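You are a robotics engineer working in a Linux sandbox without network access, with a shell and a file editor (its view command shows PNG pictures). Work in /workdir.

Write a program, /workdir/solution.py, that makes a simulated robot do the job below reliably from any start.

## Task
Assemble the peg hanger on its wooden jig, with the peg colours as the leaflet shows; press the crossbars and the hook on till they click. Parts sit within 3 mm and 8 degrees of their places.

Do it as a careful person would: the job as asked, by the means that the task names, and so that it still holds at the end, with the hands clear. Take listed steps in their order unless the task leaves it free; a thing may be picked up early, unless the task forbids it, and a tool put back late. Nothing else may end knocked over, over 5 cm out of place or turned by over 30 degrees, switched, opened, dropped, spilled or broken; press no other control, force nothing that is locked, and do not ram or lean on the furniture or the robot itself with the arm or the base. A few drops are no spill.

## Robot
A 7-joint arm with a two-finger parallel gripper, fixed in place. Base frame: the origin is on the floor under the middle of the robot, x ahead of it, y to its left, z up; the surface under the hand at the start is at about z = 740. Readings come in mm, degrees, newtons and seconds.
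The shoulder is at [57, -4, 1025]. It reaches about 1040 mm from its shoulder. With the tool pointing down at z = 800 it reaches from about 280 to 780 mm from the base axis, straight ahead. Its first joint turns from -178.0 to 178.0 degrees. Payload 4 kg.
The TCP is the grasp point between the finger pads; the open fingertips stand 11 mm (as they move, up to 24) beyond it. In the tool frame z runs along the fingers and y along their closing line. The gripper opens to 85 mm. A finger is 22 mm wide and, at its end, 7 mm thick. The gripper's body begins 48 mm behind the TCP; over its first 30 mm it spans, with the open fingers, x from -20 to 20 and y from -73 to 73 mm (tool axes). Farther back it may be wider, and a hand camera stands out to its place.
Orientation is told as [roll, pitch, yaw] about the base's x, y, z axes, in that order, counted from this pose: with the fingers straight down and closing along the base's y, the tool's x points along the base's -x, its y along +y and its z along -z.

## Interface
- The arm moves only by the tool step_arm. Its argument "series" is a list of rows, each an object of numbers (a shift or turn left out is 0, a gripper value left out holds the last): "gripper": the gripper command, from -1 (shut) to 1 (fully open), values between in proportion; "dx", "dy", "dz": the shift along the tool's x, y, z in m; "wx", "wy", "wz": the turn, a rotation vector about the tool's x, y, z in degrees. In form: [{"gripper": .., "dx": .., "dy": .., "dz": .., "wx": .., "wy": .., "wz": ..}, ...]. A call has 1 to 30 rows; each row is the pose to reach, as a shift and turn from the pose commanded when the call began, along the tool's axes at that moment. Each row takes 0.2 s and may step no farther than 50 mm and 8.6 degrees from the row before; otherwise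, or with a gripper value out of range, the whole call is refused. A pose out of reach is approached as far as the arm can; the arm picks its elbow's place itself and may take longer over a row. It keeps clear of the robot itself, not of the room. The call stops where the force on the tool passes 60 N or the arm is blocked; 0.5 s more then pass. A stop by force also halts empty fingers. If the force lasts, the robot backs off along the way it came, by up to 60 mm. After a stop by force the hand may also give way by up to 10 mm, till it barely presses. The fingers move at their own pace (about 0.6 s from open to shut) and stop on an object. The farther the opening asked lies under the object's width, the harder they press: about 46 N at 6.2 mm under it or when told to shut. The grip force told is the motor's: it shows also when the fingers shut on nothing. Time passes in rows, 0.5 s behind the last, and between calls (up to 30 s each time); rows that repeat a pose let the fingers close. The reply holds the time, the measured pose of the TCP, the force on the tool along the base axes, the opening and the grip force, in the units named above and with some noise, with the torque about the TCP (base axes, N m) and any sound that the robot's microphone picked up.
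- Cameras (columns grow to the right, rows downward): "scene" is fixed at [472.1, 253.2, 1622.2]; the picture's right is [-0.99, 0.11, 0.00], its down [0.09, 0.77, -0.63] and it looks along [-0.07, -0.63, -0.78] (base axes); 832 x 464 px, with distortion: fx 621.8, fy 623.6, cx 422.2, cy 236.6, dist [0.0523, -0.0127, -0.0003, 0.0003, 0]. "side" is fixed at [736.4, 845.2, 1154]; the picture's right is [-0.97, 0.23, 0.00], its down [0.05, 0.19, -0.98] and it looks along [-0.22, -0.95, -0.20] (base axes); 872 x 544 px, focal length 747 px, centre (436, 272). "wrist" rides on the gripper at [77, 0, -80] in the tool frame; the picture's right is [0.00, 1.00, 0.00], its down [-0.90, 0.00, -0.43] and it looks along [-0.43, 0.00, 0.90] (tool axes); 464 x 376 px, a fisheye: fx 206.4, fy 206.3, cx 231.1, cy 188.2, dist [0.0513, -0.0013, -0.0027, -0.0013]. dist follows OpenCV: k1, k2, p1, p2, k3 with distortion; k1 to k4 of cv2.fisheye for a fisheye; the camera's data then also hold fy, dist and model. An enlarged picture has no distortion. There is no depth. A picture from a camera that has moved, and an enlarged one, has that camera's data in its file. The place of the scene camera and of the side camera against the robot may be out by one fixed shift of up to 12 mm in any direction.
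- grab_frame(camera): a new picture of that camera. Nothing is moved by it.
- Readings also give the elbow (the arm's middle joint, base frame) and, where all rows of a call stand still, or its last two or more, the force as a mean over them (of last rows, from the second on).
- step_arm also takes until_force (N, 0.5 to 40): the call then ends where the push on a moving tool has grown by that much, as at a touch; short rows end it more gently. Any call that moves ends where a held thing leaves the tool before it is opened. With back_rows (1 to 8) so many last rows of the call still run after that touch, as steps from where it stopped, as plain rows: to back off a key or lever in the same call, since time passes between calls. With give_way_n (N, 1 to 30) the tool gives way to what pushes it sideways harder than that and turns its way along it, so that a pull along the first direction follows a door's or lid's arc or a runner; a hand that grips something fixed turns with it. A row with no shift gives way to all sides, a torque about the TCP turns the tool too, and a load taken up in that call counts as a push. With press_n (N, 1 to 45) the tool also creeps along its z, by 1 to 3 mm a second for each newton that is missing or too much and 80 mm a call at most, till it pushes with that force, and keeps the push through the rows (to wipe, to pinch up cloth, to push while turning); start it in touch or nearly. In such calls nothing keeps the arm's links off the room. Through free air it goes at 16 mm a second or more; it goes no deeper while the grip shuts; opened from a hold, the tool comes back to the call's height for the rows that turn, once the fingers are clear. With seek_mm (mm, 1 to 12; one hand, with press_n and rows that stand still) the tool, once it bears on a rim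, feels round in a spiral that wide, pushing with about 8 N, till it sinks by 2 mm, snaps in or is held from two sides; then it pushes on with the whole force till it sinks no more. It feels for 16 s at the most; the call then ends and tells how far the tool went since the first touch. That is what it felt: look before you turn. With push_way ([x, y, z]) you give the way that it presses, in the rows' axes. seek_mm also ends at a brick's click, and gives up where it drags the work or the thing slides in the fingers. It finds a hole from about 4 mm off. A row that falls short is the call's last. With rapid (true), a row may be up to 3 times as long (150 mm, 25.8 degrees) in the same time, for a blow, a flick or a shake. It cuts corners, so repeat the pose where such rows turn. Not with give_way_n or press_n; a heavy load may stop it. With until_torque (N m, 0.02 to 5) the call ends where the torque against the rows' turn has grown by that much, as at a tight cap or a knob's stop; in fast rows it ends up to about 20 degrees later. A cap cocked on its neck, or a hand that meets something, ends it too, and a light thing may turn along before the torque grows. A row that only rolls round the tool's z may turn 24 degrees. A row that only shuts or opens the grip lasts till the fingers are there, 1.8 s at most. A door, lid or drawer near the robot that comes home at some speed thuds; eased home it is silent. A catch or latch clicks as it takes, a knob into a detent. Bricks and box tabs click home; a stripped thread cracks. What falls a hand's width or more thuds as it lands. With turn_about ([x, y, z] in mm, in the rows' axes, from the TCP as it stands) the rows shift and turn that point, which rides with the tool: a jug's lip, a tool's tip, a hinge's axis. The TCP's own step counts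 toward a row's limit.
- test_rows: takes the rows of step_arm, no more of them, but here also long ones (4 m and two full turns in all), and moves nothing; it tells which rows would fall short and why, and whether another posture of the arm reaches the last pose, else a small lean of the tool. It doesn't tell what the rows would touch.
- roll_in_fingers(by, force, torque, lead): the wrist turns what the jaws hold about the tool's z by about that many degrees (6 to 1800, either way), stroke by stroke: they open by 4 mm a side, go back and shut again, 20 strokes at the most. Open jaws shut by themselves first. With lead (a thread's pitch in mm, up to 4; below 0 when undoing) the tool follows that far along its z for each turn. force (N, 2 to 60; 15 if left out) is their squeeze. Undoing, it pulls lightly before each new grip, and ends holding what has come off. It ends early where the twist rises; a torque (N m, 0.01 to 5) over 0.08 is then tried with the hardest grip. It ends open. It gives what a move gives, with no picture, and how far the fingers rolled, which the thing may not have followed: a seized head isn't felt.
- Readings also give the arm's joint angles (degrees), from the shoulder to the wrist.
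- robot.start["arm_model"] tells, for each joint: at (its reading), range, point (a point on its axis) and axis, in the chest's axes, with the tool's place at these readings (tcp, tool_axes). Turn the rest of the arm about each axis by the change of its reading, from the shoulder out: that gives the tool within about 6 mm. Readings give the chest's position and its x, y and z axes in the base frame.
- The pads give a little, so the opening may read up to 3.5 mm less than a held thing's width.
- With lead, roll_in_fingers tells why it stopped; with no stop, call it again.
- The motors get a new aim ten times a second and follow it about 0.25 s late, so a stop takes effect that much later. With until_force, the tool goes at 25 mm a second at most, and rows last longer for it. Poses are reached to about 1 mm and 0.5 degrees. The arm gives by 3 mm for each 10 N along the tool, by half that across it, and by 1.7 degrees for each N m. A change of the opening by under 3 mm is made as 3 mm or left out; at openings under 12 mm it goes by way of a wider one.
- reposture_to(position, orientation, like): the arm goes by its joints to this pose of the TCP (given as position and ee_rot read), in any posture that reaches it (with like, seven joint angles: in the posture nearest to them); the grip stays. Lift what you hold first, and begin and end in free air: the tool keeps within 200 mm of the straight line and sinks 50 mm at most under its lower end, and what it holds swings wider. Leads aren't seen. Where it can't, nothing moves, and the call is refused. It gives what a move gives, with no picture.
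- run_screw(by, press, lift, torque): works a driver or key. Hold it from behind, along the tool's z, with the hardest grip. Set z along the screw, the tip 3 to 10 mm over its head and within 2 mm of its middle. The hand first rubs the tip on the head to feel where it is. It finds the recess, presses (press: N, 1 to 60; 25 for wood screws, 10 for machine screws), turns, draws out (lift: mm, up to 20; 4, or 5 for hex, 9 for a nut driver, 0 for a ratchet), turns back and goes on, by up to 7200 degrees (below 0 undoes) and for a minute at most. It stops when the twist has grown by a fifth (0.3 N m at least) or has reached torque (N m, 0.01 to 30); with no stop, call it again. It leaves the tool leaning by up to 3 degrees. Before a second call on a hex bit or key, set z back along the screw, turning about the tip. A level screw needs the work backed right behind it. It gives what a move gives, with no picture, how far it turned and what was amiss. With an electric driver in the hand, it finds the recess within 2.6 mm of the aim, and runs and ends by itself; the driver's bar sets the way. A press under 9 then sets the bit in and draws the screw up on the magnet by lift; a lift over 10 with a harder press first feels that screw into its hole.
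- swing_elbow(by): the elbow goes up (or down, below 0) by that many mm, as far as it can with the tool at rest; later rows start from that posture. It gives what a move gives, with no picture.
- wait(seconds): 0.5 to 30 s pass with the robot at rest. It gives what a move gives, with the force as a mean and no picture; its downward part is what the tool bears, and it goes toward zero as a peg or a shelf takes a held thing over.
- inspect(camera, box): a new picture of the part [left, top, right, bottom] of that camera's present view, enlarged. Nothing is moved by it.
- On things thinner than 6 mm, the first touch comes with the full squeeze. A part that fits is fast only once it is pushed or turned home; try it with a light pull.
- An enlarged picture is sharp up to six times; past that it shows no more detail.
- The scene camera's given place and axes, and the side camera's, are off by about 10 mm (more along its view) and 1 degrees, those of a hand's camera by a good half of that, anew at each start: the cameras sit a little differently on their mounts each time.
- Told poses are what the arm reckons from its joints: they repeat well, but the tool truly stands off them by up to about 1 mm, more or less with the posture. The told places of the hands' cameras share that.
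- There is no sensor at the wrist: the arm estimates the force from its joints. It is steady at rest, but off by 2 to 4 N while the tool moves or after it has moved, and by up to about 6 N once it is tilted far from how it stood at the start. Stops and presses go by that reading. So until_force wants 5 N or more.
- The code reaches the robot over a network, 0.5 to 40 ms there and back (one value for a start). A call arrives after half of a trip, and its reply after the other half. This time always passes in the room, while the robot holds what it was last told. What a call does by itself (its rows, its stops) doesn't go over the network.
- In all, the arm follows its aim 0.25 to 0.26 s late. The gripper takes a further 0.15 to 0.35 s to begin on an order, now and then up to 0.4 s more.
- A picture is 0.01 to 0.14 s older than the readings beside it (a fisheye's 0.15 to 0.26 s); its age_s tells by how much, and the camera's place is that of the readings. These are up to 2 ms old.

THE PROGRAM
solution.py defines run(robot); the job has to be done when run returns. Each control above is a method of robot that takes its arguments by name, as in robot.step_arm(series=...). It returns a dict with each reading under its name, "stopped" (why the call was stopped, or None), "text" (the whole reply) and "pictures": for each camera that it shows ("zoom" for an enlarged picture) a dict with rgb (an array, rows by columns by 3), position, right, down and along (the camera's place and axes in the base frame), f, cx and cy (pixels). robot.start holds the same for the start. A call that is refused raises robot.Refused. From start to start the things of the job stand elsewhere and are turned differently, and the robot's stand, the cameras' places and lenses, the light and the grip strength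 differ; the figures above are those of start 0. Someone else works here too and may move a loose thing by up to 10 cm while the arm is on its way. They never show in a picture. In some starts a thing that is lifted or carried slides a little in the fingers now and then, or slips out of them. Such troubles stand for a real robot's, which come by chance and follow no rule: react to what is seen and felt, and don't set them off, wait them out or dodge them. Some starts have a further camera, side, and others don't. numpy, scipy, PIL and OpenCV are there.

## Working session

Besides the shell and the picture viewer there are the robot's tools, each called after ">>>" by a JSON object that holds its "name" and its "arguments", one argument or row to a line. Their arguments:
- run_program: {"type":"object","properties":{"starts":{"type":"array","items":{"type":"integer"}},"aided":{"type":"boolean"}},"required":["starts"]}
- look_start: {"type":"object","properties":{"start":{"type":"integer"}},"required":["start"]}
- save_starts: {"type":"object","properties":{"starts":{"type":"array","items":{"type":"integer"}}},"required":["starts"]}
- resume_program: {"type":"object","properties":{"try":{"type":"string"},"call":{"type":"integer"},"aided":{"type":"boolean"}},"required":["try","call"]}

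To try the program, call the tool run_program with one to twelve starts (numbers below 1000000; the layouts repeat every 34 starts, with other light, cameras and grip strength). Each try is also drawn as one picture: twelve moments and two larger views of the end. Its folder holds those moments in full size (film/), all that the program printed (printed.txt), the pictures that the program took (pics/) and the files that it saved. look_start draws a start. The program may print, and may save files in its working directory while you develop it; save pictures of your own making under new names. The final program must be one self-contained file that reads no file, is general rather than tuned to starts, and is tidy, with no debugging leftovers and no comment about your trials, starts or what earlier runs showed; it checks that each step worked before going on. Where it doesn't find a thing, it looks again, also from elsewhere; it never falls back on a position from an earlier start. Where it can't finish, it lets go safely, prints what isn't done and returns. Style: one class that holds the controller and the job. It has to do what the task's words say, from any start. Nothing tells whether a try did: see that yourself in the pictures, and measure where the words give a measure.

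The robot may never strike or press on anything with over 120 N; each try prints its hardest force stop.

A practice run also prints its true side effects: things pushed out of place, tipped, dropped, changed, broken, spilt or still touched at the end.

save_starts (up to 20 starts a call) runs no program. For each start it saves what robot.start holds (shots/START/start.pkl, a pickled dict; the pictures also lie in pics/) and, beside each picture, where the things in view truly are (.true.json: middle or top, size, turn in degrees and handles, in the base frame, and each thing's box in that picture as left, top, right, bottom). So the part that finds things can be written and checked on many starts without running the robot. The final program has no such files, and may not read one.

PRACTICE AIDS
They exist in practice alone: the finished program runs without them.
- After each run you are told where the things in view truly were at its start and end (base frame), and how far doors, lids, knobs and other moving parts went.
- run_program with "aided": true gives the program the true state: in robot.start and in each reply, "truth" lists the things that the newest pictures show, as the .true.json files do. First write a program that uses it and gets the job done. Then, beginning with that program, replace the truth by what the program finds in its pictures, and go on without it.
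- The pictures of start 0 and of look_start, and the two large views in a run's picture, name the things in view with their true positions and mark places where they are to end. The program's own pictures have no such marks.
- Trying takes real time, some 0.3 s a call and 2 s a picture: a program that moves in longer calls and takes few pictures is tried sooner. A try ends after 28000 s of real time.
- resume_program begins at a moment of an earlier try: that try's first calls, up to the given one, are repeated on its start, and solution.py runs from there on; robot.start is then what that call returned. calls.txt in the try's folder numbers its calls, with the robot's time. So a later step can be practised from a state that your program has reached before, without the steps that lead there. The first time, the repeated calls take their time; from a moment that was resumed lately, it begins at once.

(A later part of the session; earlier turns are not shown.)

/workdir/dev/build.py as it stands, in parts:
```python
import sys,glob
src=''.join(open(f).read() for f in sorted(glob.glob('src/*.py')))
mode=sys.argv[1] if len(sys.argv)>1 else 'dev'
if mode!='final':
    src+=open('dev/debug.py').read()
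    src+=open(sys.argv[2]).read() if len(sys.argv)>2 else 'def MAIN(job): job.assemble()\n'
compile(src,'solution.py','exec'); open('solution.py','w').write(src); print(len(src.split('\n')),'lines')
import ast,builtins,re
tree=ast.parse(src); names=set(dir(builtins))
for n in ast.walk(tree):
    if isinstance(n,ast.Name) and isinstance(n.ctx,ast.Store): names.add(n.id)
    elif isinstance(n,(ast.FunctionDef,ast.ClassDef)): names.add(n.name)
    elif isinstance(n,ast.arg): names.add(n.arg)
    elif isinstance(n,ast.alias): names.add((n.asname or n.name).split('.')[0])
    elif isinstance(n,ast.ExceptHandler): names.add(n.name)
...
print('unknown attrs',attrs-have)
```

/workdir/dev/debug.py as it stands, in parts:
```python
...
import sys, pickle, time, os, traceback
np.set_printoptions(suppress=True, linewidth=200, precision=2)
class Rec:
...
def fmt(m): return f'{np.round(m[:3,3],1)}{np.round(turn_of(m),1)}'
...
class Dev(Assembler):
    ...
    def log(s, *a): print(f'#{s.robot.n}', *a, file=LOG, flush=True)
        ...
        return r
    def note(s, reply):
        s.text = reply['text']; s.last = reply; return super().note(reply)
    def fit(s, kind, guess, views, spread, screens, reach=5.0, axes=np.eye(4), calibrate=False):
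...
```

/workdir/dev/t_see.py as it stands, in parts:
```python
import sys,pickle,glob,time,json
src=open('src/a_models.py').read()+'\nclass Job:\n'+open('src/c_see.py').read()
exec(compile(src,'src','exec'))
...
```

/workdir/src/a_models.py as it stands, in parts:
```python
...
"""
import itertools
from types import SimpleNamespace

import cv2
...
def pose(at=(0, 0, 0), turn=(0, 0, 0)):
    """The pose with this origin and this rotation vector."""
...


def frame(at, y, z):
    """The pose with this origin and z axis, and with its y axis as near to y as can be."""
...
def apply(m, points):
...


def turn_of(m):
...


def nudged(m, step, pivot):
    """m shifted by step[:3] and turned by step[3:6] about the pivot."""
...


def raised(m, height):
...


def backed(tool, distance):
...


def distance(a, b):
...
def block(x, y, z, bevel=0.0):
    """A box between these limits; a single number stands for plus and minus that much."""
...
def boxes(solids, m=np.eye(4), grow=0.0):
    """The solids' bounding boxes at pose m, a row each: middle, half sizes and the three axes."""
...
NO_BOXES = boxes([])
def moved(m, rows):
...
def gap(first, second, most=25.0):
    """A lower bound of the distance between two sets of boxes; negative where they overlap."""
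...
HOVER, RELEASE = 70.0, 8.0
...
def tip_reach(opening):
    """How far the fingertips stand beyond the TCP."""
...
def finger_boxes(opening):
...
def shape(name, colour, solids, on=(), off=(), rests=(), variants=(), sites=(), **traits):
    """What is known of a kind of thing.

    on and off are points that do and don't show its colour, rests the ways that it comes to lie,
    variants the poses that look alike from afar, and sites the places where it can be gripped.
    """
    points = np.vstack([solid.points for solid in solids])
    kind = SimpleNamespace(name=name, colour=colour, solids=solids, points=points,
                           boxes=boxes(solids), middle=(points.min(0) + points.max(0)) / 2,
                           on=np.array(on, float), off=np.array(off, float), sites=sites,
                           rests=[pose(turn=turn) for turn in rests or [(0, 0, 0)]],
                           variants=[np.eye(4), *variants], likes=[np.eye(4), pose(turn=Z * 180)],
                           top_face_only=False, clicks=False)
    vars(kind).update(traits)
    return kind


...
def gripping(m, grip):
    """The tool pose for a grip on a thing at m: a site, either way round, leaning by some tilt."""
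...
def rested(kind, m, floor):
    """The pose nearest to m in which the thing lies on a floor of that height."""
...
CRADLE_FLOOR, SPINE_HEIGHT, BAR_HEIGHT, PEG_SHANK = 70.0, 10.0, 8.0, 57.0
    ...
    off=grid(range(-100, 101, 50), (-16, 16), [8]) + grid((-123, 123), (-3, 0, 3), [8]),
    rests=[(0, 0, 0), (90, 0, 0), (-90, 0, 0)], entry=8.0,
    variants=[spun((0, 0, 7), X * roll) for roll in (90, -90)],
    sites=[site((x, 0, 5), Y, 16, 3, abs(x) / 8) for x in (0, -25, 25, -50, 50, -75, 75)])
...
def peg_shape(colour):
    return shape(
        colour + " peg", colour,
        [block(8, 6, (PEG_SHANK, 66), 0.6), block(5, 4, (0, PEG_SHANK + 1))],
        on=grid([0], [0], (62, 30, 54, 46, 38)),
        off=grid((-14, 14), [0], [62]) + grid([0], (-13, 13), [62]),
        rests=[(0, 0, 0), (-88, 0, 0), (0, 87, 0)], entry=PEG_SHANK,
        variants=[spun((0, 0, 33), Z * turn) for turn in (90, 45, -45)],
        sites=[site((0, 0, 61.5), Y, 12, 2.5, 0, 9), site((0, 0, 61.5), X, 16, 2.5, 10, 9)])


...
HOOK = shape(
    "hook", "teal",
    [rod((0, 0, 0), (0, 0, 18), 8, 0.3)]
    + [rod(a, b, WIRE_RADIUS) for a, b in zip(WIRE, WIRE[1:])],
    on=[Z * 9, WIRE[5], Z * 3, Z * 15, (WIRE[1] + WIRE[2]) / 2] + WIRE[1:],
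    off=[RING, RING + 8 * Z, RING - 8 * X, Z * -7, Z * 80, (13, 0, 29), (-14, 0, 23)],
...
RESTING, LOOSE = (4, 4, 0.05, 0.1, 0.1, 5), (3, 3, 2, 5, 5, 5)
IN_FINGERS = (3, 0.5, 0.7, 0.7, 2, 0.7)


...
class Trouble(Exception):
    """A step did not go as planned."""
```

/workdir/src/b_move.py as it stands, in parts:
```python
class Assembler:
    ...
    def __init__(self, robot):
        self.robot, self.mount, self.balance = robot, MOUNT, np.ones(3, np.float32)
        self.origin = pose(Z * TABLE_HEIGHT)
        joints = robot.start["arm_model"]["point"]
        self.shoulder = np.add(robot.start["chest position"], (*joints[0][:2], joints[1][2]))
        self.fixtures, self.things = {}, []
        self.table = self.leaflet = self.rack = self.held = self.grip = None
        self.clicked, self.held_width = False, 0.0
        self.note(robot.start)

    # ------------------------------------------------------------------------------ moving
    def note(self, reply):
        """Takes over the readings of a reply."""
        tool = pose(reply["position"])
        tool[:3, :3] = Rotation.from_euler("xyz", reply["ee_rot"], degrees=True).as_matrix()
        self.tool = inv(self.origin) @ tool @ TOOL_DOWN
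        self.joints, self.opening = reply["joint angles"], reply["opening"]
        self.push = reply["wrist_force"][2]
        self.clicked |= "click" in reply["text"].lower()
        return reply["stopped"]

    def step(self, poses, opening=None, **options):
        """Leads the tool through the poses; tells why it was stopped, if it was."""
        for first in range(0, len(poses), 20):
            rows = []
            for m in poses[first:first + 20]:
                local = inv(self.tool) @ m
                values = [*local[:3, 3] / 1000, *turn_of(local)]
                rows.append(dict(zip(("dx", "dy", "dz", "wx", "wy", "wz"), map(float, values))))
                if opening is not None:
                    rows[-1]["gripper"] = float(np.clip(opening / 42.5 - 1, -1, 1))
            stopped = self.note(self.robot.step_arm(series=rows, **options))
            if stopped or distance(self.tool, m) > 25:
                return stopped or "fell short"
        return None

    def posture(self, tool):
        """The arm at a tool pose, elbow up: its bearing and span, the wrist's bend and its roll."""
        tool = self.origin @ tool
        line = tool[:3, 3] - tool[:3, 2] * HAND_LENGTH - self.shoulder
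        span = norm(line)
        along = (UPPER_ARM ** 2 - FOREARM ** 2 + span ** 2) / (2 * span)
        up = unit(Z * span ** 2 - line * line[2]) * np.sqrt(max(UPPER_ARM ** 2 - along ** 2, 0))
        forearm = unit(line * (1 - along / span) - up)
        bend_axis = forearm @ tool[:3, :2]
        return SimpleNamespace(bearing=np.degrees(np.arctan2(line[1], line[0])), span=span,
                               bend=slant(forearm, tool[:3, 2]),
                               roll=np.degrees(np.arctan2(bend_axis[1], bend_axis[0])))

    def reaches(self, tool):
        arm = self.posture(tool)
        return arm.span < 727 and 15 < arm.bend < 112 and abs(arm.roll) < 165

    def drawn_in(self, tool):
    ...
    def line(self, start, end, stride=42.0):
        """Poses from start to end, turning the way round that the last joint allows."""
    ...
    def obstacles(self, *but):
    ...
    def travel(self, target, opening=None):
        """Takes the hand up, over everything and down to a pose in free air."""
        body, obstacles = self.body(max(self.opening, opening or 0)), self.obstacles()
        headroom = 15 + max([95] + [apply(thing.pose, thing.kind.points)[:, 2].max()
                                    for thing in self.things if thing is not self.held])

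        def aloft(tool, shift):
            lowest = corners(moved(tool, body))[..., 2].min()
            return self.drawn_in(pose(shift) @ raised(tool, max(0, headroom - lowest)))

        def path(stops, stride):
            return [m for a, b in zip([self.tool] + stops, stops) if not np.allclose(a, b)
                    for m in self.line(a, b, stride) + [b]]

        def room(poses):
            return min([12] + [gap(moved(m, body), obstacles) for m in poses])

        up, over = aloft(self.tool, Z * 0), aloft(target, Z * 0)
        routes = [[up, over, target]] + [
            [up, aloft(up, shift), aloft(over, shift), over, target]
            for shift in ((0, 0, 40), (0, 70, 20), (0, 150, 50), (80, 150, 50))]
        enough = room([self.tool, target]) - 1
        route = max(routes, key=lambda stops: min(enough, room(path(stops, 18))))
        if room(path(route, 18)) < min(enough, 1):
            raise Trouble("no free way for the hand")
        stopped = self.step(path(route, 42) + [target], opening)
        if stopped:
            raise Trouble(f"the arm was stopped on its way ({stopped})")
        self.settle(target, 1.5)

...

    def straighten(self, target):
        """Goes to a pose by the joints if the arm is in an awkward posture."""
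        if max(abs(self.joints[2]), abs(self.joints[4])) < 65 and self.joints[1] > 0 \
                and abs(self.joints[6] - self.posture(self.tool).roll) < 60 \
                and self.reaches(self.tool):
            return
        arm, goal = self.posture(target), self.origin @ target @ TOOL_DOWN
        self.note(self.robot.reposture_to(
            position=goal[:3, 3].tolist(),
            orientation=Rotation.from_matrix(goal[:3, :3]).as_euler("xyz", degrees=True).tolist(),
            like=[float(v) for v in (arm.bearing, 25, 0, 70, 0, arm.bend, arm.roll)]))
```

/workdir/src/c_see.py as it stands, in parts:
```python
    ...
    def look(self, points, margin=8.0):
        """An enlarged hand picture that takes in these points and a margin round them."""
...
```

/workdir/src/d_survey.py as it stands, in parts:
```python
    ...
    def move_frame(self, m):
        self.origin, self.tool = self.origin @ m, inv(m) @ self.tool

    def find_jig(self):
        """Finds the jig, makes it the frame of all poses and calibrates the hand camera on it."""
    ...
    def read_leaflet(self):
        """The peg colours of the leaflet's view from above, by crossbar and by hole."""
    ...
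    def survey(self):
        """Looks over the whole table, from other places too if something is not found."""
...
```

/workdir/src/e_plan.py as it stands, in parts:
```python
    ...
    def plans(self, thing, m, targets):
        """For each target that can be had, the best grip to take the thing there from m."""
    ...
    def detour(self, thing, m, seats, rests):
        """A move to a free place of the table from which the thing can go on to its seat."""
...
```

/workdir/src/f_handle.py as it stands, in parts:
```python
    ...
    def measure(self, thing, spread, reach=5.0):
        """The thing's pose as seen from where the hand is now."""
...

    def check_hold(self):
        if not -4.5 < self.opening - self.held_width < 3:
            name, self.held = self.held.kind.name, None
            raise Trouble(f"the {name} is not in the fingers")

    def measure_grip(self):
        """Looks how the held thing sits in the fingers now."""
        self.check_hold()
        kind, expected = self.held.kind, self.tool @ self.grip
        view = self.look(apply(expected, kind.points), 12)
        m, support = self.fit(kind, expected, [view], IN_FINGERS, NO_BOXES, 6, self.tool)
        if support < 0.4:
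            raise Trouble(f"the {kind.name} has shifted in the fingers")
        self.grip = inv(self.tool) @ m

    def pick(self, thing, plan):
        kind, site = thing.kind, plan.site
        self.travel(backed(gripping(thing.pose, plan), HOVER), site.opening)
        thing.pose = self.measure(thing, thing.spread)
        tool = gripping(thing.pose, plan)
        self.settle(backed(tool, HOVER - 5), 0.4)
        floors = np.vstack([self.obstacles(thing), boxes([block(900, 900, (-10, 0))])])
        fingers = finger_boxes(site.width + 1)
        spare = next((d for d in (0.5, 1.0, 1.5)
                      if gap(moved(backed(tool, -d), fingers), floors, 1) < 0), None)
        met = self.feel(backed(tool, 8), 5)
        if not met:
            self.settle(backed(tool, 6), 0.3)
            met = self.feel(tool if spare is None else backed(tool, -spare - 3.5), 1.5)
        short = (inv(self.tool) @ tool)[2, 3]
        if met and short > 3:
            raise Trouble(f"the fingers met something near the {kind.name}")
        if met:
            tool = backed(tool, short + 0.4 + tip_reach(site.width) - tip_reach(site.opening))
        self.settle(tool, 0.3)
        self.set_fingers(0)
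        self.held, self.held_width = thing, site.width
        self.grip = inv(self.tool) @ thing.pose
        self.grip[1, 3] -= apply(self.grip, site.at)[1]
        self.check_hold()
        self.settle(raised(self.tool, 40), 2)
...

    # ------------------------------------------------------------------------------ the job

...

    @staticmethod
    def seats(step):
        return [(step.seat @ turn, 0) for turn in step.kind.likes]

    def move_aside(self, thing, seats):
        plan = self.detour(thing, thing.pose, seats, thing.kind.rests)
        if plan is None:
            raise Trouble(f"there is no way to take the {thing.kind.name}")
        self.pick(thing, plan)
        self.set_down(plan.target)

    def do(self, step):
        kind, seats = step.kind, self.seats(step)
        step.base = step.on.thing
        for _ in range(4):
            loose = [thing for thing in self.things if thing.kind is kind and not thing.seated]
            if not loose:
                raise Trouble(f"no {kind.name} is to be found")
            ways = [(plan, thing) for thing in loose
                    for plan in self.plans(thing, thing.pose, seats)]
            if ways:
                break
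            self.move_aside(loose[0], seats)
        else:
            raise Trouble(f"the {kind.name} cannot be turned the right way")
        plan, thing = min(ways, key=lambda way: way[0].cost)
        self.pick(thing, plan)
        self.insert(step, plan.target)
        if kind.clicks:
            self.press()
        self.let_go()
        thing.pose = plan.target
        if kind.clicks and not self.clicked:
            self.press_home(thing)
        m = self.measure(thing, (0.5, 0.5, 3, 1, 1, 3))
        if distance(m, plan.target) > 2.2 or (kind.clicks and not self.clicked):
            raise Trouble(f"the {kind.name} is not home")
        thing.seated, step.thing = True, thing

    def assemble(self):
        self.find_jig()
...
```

```bash
cd /workdir && python - <<'E'
import re
def sub(path, old, new):
    s=open(path).read(); assert s.count(old)==1,(path,old,s.count(old)); open(path,'w').write(s.replace(old,new))
def between(path, a, b, new):
    s=open(path).read(); i=s.index(a); j=s.index(b,i) if b else len(s); open(path,'w').write(s[:i]+new+s[j:])
p='src/b_move.py'
sub('src/a_models.py','import itertools\n','import itertools\nimport re\n')
sub(p,'''        self.clicked, self.held_width = False, 0.0
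        self.note(robot.start)
''','''        self.clicked, self.held_width, self.idle_push = False, 0.0, 0.0
        self.note(robot.start)
        self.aim = self.tool
''')
sub(p,'''        self.clicked |= "click" in reply["text"].lower()
''','''        for sound in re.findall("snap|click|pop", str(reply.get("heard"))):
            self.clicked = sound != "pop"
''')
between(p,'    def step(self','    def posture(','''    def step(self, poses, opening=None, **options):
        """Leads the tool through the poses; tells why it was stopped, if it was.

        Rows count from the pose last commanded, which is kept track of as the aim.
        """
        for first in range(0, len(poses), 24):
            rows = []
            for m in poses[first:first + 24]:
                local = inv(self.aim) @ m
                values = [*local[:3, 3] / 1000, *turn_of(local)]
                rows.append(dict(zip(("dx", "dy", "dz", "wx", "wy", "wz"), map(float, values))))
                if opening is not None:
                    rows[-1]["gripper"] = float(np.clip(opening / 42.5 - 1, -1, 1))
            stopped, self.aim = self.note(self.robot.step_arm(series=rows, **options)), m
            if stopped or distance(self.tool, m) > 45:
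                self.aim = self.tool
                return stopped or "out of reach"
        return None

    def move(self, poses, opening=None):
        """Moves through free air and learns from where the arm comes to rest.

        A large error is a lasting offset of the aim, a small one mostly the joints' friction.
        """
        stopped = self.step(poses + poses[-1:] * 2, opening)
        if stopped:
            raise Trouble(f"the arm was stopped on its way ({stopped})")
        error = np.append(self.tool[:3, 3] - self.aim[:3, 3], turn_of(self.tool @ inv(self.aim)))
        gains = np.clip(abs(error) / (1.6, 1.6, 1.6, 1, 1, 1), 0.35, 1)
        self.aim, self.idle_push = nudged(self.aim, gains * error, self.aim[:3, 3]), self.push

''')
between(p,'        def path(stops','        def room(','''        def path(stops, stride):
            return [m for a, b in zip([self.aim] + stops, stops) if not np.allclose(a, b)
                    for m in self.line(a, b, stride)]

''')
sub(p,'up, over = aloft(self.tool, Z * 0)','up, over = aloft(self.aim, Z * 0)')
sub(p,'enough = room([self.tool, target]) - 1','enough = room([self.aim, target]) - 1')
between(p,'        stopped = self.step(path(route, 42)','    def straighten(','''        self.move(path(route, 42) + [target], opening)
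        if distance(self.tool, target) > 2:
            self.settle(target)

    def settle(self, target, tolerance=2.0):
        """Moves straight to a pose nearby, and again if the error is beyond the tolerance."""
        for _ in range(3):
            self.move(self.line(self.aim, target, 20))
            if distance(self.tool, target) + norm(turn_of(inv(self.tool) @ target)) < tolerance:
                return
        if distance(self.tool, target) > max(2.5, tolerance):
            raise Trouble("the arm does not reach its aim")

    def feel(self, *legs):
        """Moves slowly along legs, each a pose and a stride; tells whether something was met."""
        poses = [self.aim]
        for target, stride in legs:
            poses += self.line(poses[-1], target, stride)
        stopped = self.step(poses[1:] + [target] * 2, until_force=8)
        return bool(stopped) or distance(self.tool, target) > 2.2

    def set_fingers(self, opening):
        self.step([self.aim] * 3, opening)

''')
sub(p,'''            like=[float(v) for v in (arm.bearing, 25, 0, 70, 0, arm.bend, arm.roll)]))
''','''            like=[float(v) for v in (arm.bearing, 25, 0, 70, 0, arm.bend, arm.roll)]))
        self.aim = self.tool
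''')
sub('src/d_survey.py','''        self.origin, self.tool = self.origin @ m, inv(m) @ self.tool
''','''        self.origin, self.tool, self.aim = self.origin @ m, inv(m) @ self.tool, inv(m) @ self.aim
''')
p='src/f_handle.py'
between(p,'    def check_hold(','    # ------------------------------------------------------------------------------ the job','''    def check_hold(self):
        name = self.held.kind.name
        if self.opening < 1.8:
            self.held = None
            raise Trouble(f"the {name} is not in the fingers")
        if not -4.5 < self.opening - self.held_width < 3:
            raise Trouble(f"the {name} is askew in the fingers")

    def measure_grip(self):
        """Looks how the held thing sits in the fingers now."""
        self.check_hold()
        kind, expected = self.held.kind, self.tool @ self.grip
        view = self.look(apply(expected, kind.points), 14)
        m, support = self.fit(kind, expected, [view], IN_FINGERS, NO_BOXES, 6, self.tool)
        if support < 0.6:
            slides = [self.tool @ pose(Z * 20 + X * shift, Y * turn) @ pose(Z * -20) @ self.grip
                      for shift in (0, -9, 9, -18, 18) for turn in (0, -10, 10, -22, 22, -35, 35)]
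            m, support = max((self.fit(kind, slid, [view], SLID, NO_BOXES, 8, self.tool)
                              for slid in slides), key=lambda result: result[1])
        if support < 0.4:
            raise Trouble(f"the {kind.name} cannot be made out in the fingers")
        self.grip = inv(self.tool) @ m

    def pick(self, thing, plan):
        kind, site = thing.kind, plan.site
        self.travel(backed(gripping(thing.pose, plan), HOVER), site.opening)
        thing.pose = self.measure(thing, thing.spread)
        tool = gripping(thing.pose, plan)
        floors = np.vstack([self.obstacles(thing), boxes([block(900, 900, (-10, 0))])])
        touches = gap(moved(backed(tool, -1.2), finger_boxes(site.width + 1)), floors, 1) < 0
        self.settle(backed(tool, HOVER - 10), 1.2)
        met = self.feel((backed(tool, 10), 5), (backed(tool, -4 * touches), 2))
        short = (inv(self.tool) @ tool)[2, 3]
        if short > 2.5:
            raise Trouble(f"the fingers met something near the {kind.name}")
        if met or touches:
            lift = max(0, short + 0.5 + tip_reach(site.width) - tip_reach(site.opening))
            self.settle(backed(tool, lift), 1.0)
        self.set_fingers(0)
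        if not -4.5 < self.opening - site.width < 3:
            self.set_fingers(max(site.opening, self.opening + RELEASE))
            raise Trouble(f"the fingers have missed the {kind.name}")
        self.held, self.held_width = thing, site.width
        self.grip = inv(self.tool) @ thing.pose
        self.grip[1, 3] -= apply(self.grip, site.at)[1]
        self.move(self.line(self.aim, raised(self.aim, 40), 10))
        self.check_hold()

    def let_go(self):
        """Opens the fingers a little and backs away from the held thing."""
        self.held.pose, self.held = self.tool @ self.grip, None
        self.set_fingers(max(self.opening, self.held_width) + RELEASE)
        near, far = backed(self.tool, 12), backed(self.tool, HOVER)
        self.move(self.line(self.aim, near, 6) + self.line(near, far, 20))

    def lower(self, target, height):
        """Lowers the held thing from that height till it rests on the table, and lets go."""
        thing = self.held
        self.feel((raised(target, height) @ inv(self.grip), 4),
                  (raised(target, -3.5) @ inv(self.grip), 1.5))
        self.step(self.line(self.aim, raised(self.tool, -0.3), 20) * 2)
        self.let_go()
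        thing.pose, thing.spread = rested(thing.kind, thing.pose, 0), RESTING

    def set_down(self, target):
        self.travel(raised(target, 30) @ inv(self.grip))
        self.measure_grip()
        self.settle(raised(target, 15) @ inv(self.grip), 1.2)
        self.lower(target, 5)

    def press(self, most):
        """Pushes down harder and harder till a click is heard or that force is reached."""
        for _ in range(14):
            if self.clicked or self.push - self.idle_push > most:
                break
            if self.step([raised(self.aim, -1.5)] + [raised(self.aim, -3)] * 2):
                break
        self.step(self.line(self.aim, raised(self.tool, -1.5), 8))

    def press_home(self, thing, seat):
        """Presses a thing home with the fingertips, one on each side of its middle."""
        place, opening = seat @ pose(Z * thing.kind.shoulder), thing.kind.straddle
        tools = [backed(frame(place[:3, 3], side * place[:3, 1], -Z), tip_reach(opening))
                 for side in (1, -1)]
        tool = min(tools, key=lambda m: abs(self.posture(m).roll))
        self.travel(backed(tool, HOVER), opening)
        self.settle(backed(tool, HOVER - 5), 1.2)
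        self.feel((backed(tool, 15), 5), (backed(tool, -3), 2))
        self.press(48 if thing.kind.clicks else 10)
        self.move(self.line(self.aim, backed(tool, HOVER), 20))

    def insert(self, step, seat):
        """Brings the held thing into its seat, aiming anew each time that it meets a rim."""
        kind = step.kind
        self.travel(raised(seat, kind.entry + 16) @ inv(self.grip))
        for miss in ((0, 0), (0, 0), (0.9, 0), (-0.9, 0), (0, 0.9), (0, -0.9)):
            self.measure_grip()
            base = self.measure(step.on.thing, (1.5, 1.5, 0.05, 0.1, 0.1, 1), 3)
            target = pose((*miss, 0)) @ base @ inv(step.on.thing.pose) @ seat
            above, before, past, near, home = (
                raised(target, height) @ inv(self.grip)
                for height in (kind.entry + 16, kind.entry + 4, kind.entry - 3, 4, -2.5))
            self.settle(before, 0.9)
            self.clicked = False
            self.feel((past, 1.2), (near, 4), (home, 1.5))
            self.check_hold()
            if (self.tool @ self.grip)[2, 3] - target[2, 3] < kind.slack:
                return
            self.move(self.line(self.aim, above, 8))
        raise Trouble(f"the {kind.name} does not go into its seat")

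''')
between(p,'    @staticmethod\n    def seats(',None,'''    @staticmethod
    def seats(step):
        """Where a part may be let go: in its seat or, if it slides home, a little above it."""
        return [(raised(step.seat @ turn, height), 3 * height) for turn in step.kind.likes
                for height in np.arange(0, step.kind.slack - 4, 8)]

    def move_aside(self, thing, seats):
        plan = self.detour(thing, thing.pose, seats, thing.kind.rests)
        if plan is None:
            raise Trouble(f"there is no way to take the {thing.kind.name}")
        self.pick(thing, plan)
        self.set_down(plan.target)

    def bring(self, step):
        """Fetches a part, by way of the table if it lies the wrong way, and puts it in its seat."""
        kind, seats = step.kind, self.seats(step)
        for _ in range(4):
            loose = [thing for thing in self.things if thing.kind is kind and not thing.seated]
            if not loose:
                raise Trouble(f"no {kind.name} is to be found")
            ways = [(plan, thing) for thing in loose
                    for plan in self.plans(thing, thing.pose, seats)]
            if ways:
                break
            self.move_aside(loose[0], seats)
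        else:
            raise Trouble(f"the {kind.name} cannot be turned the right way")
        plan, thing = min(ways, key=lambda way: way[0].cost)
        seat = raised(plan.target, step.seat[2, 3] - plan.target[2, 3])
        self.pick(thing, plan)
        self.insert(step, seat)
        self.press(28 if kind.clicks else 0)
        self.let_go()
        thing.pose, thing.spread = seat, SEATED
        return thing

    def do(self, step):
        kind = step.kind
        thing = self.bring(step)
        for last in (False, True):
            m = self.measure(thing, SEATED)
            if distance(m, thing.pose) < 2 and (self.clicked or not kind.clicks):
                thing.seated, step.thing = True, thing
                return
            if not last:
                self.press_home(thing, thing.pose)
        raise Trouble(f"the {kind.name} is not home")

    def assemble(self):
        self.find_jig()
        self.survey()
        steps = self.steps(self.read_leaflet())
        for hook in [thing for thing in self.things if thing.kind is HOOK]:
            if gap(moved(hook.pose, HOOK.boxes), boxes([block(125, 90, (0, 100))])) < 25:
                self.move_aside(hook, self.seats(steps[-1]))
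        for step in steps:
            self.do(step)
''')
p='src/a_models.py'
sub(p,'top_face_only=False, clicks=False)','top_face_only=False, clicks=False, slack=4.5, straddle=10.0)')
sub(p,'''entry=8.0,
''','''entry=8.0, shoulder=SPINE_HEIGHT,
''')
sub(p,'''entry=PEG_SHANK,
''','''entry=PEG_SHANK, shoulder=66.0, slack=24.0,
        straddle=0.0,
''')
sub(p,'''IN_FINGERS = (3, 0.5, 0.7, 0.7, 2, 0.7)
''','''SEATED, IN_FINGERS, SLID = (0.5, 0.5, 3, 1, 1, 3), (3, 0.5, 0.7, 0.7, 2, 0.7), (6, 0.5, 4, 2, 8, 2)
''')
E
sed -n '/def step(s/,/return r/p' dev/debug.py | head -8; python dev/build.py dev
```

```text
    def step(s, poses, opening=None, **o):
        r = super().step(poses, opening, **o); t = s.text
        extra = [l for l in t.split('\n') if l.split(':')[0] not in ('clock','position','ee_rot','wrist_force','wrist_torque','opening','finger_force','joint angles','elbow','chest position','chest axes','mean force',"joints allow a turn about the tool's z of")]
        s.log(f' step{len(poses)}', '' if opening is None else f'g{opening:.0f}', o or '', tfmt(s.tool), 'err', np.round(s.tool[:3,3]-poses[-1][:3,3],1), round(norm(turn_of(inv(s.tool)@poses[-1])),1), 'F', np.round(s.last['wrist_force']).astype(int), 'op', s.opening, r or '', extra or '')
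        return r
1268 lines
unknown names set()
unknown attrs set()
```

```bash
cd /workdir && python - <<'E'
s=open('dev/debug.py').read()
s=s.replace("""'' if opening is None else f'g{opening:.0f}', o or '', tfmt""","""('' if opening is None else f'g{opening:.0f}') + ('uf' if o else ''), tfmt""")
s=s.replace("""    def note(s, reply):""","""    def pick(s, thing, plan):
        s.log('PICK', thing.kind.name, fmt(thing.pose), 'site', plan.site.at.round(), 'w', plan.site.width, 'side', plan.side, 'tilt', plan.tilt, 'cost', round(plan.cost), '->', fmt(plan.target)); super().pick(thing, plan)
    def insert(s, step, seat):
        s.log('INSERT', step.kind.name); super().insert(step, seat); s.log('  in at', fmt(inv(seat) @ s.tool @ s.grip))
    def press_home(s, *a): s.log('PRESS_HOME'); super().press_home(*a)
    def set_down(s, *a): s.log('SET_DOWN'); super().set_down(*a)
    def survey(s, *a):
        s.log('SURVEY'); super().survey(*a)
        for t in s.things:
            if not t.seated and ('peg' not in t.kind.name or abs(t.pose[2,2]) < 0.99): s.log('  found', t.kind.name, fmt(t.pose))
    def note(s, reply):""")
s=s.replace("np.set_printoptions(suppress=True, linewidth=200, precision=2)","np.set_printoptions(suppress=True, linewidth=200, precision=2, formatter={'float_kind': lambda v: f'{v:.1f}'.replace('.0', '').replace('-0 ', '0 '), 'int_kind': str})")
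open('dev/debug.py','w').write(s)
E
python dev/build.py dev
```

```text
1278 lines
unknown names set()
unknown attrs set()
```

>>> {"name": "run_program", "arguments": {
  "starts": [0]
}}

```text
start 0: the program ran to its end; ended at 223 s after 141 calls; force stops 0; side effects: none; picture: runs/014_start0/film.png
truly, at the start (base frame, mm): hanger spine middle [721.0, -228.0, 754.0], turned 172.0 degrees; red peg middle [202.0, -555.0, 779.0], turned -135.0 degrees; red peg middle [202.0, -498.0, 779.0], turned -135.0 degrees; red peg middle [173.0, -640.0, 779.0], turned -135.0 degrees; red peg middle [173.0, -583.0, 779.0], turned -135.0 degrees; yellow peg middle [117.0, -583.0, 779.0], turned -135.0 degrees; yellow peg middle [258.0, -555.0, 779.0], turned -135.0 degrees; yellow peg middle [173.0, -527.0, 779.0], turned -135.0 degrees; yellow peg middle [202.0, -612.0, 779.0], turned -135.0 degrees; blue peg middle [230.0, -583.0, 779.0], turned -135.0 degrees; blue peg middle [145.0, -555.0, 779.0], turned -135.0 degrees; blue peg middle [230.0, -527.0, 779.0], turned -135.0 degrees; blue peg middle [145.0, -612.0, 779.0], turned -135.0 degrees; white crossbar middle [339.0, -333.0, 744.0], turned -34.0 degrees; white crossbar middle [493.0, -238.0, 744.0], turned -155.0 degrees; white crossbar middle [598.0, -254.0, 744.0], turned -135.0 degrees
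truly, at the end (base frame, mm): hanger spine middle [432.0, -506.0, 826.0], turned 50.0 degrees; red peg middle [202.0, -555.0, 779.0], turned -135.0 degrees; red peg middle [202.0, -498.0, 779.0], turned -135.0 degrees; red peg middle [510.0, -445.0, 758.0], turned -144.0 degrees; red peg middle [173.0, -583.0, 779.0], turned -135.0 degrees; yellow peg middle [117.0, -583.0, 779.0], turned -135.0 degrees; yellow peg middle [258.0, -555.0, 779.0], turned -135.0 degrees; yellow peg middle [173.0, -527.0, 779.0], turned -135.0 degrees; yellow peg middle [202.0, -612.0, 779.0], turned -135.0 degrees; blue peg middle [230.0, -583.0, 779.0], turned -135.0 degrees; blue peg middle [145.0, -555.0, 779.0], turned -135.0 degrees; blue peg middle [230.0, -527.0, 779.0], turned -135.0 degrees; blue peg middle [145.0, -612.0, 779.0], turned -135.0 degrees; white crossbar middle [383.0, -563.0, 825.0], turned 50.0 degrees; white crossbar middle [431.0, -506.0, 826.0], turned -130.0 degrees; white crossbar middle [479.0, -448.0, 827.0], turned -130.0 degrees
measure:1030 < do:1199 < assemble:1215 Trouble('the red peg is not where it should be')
calls 141 cpu 11 clock 223.3
```

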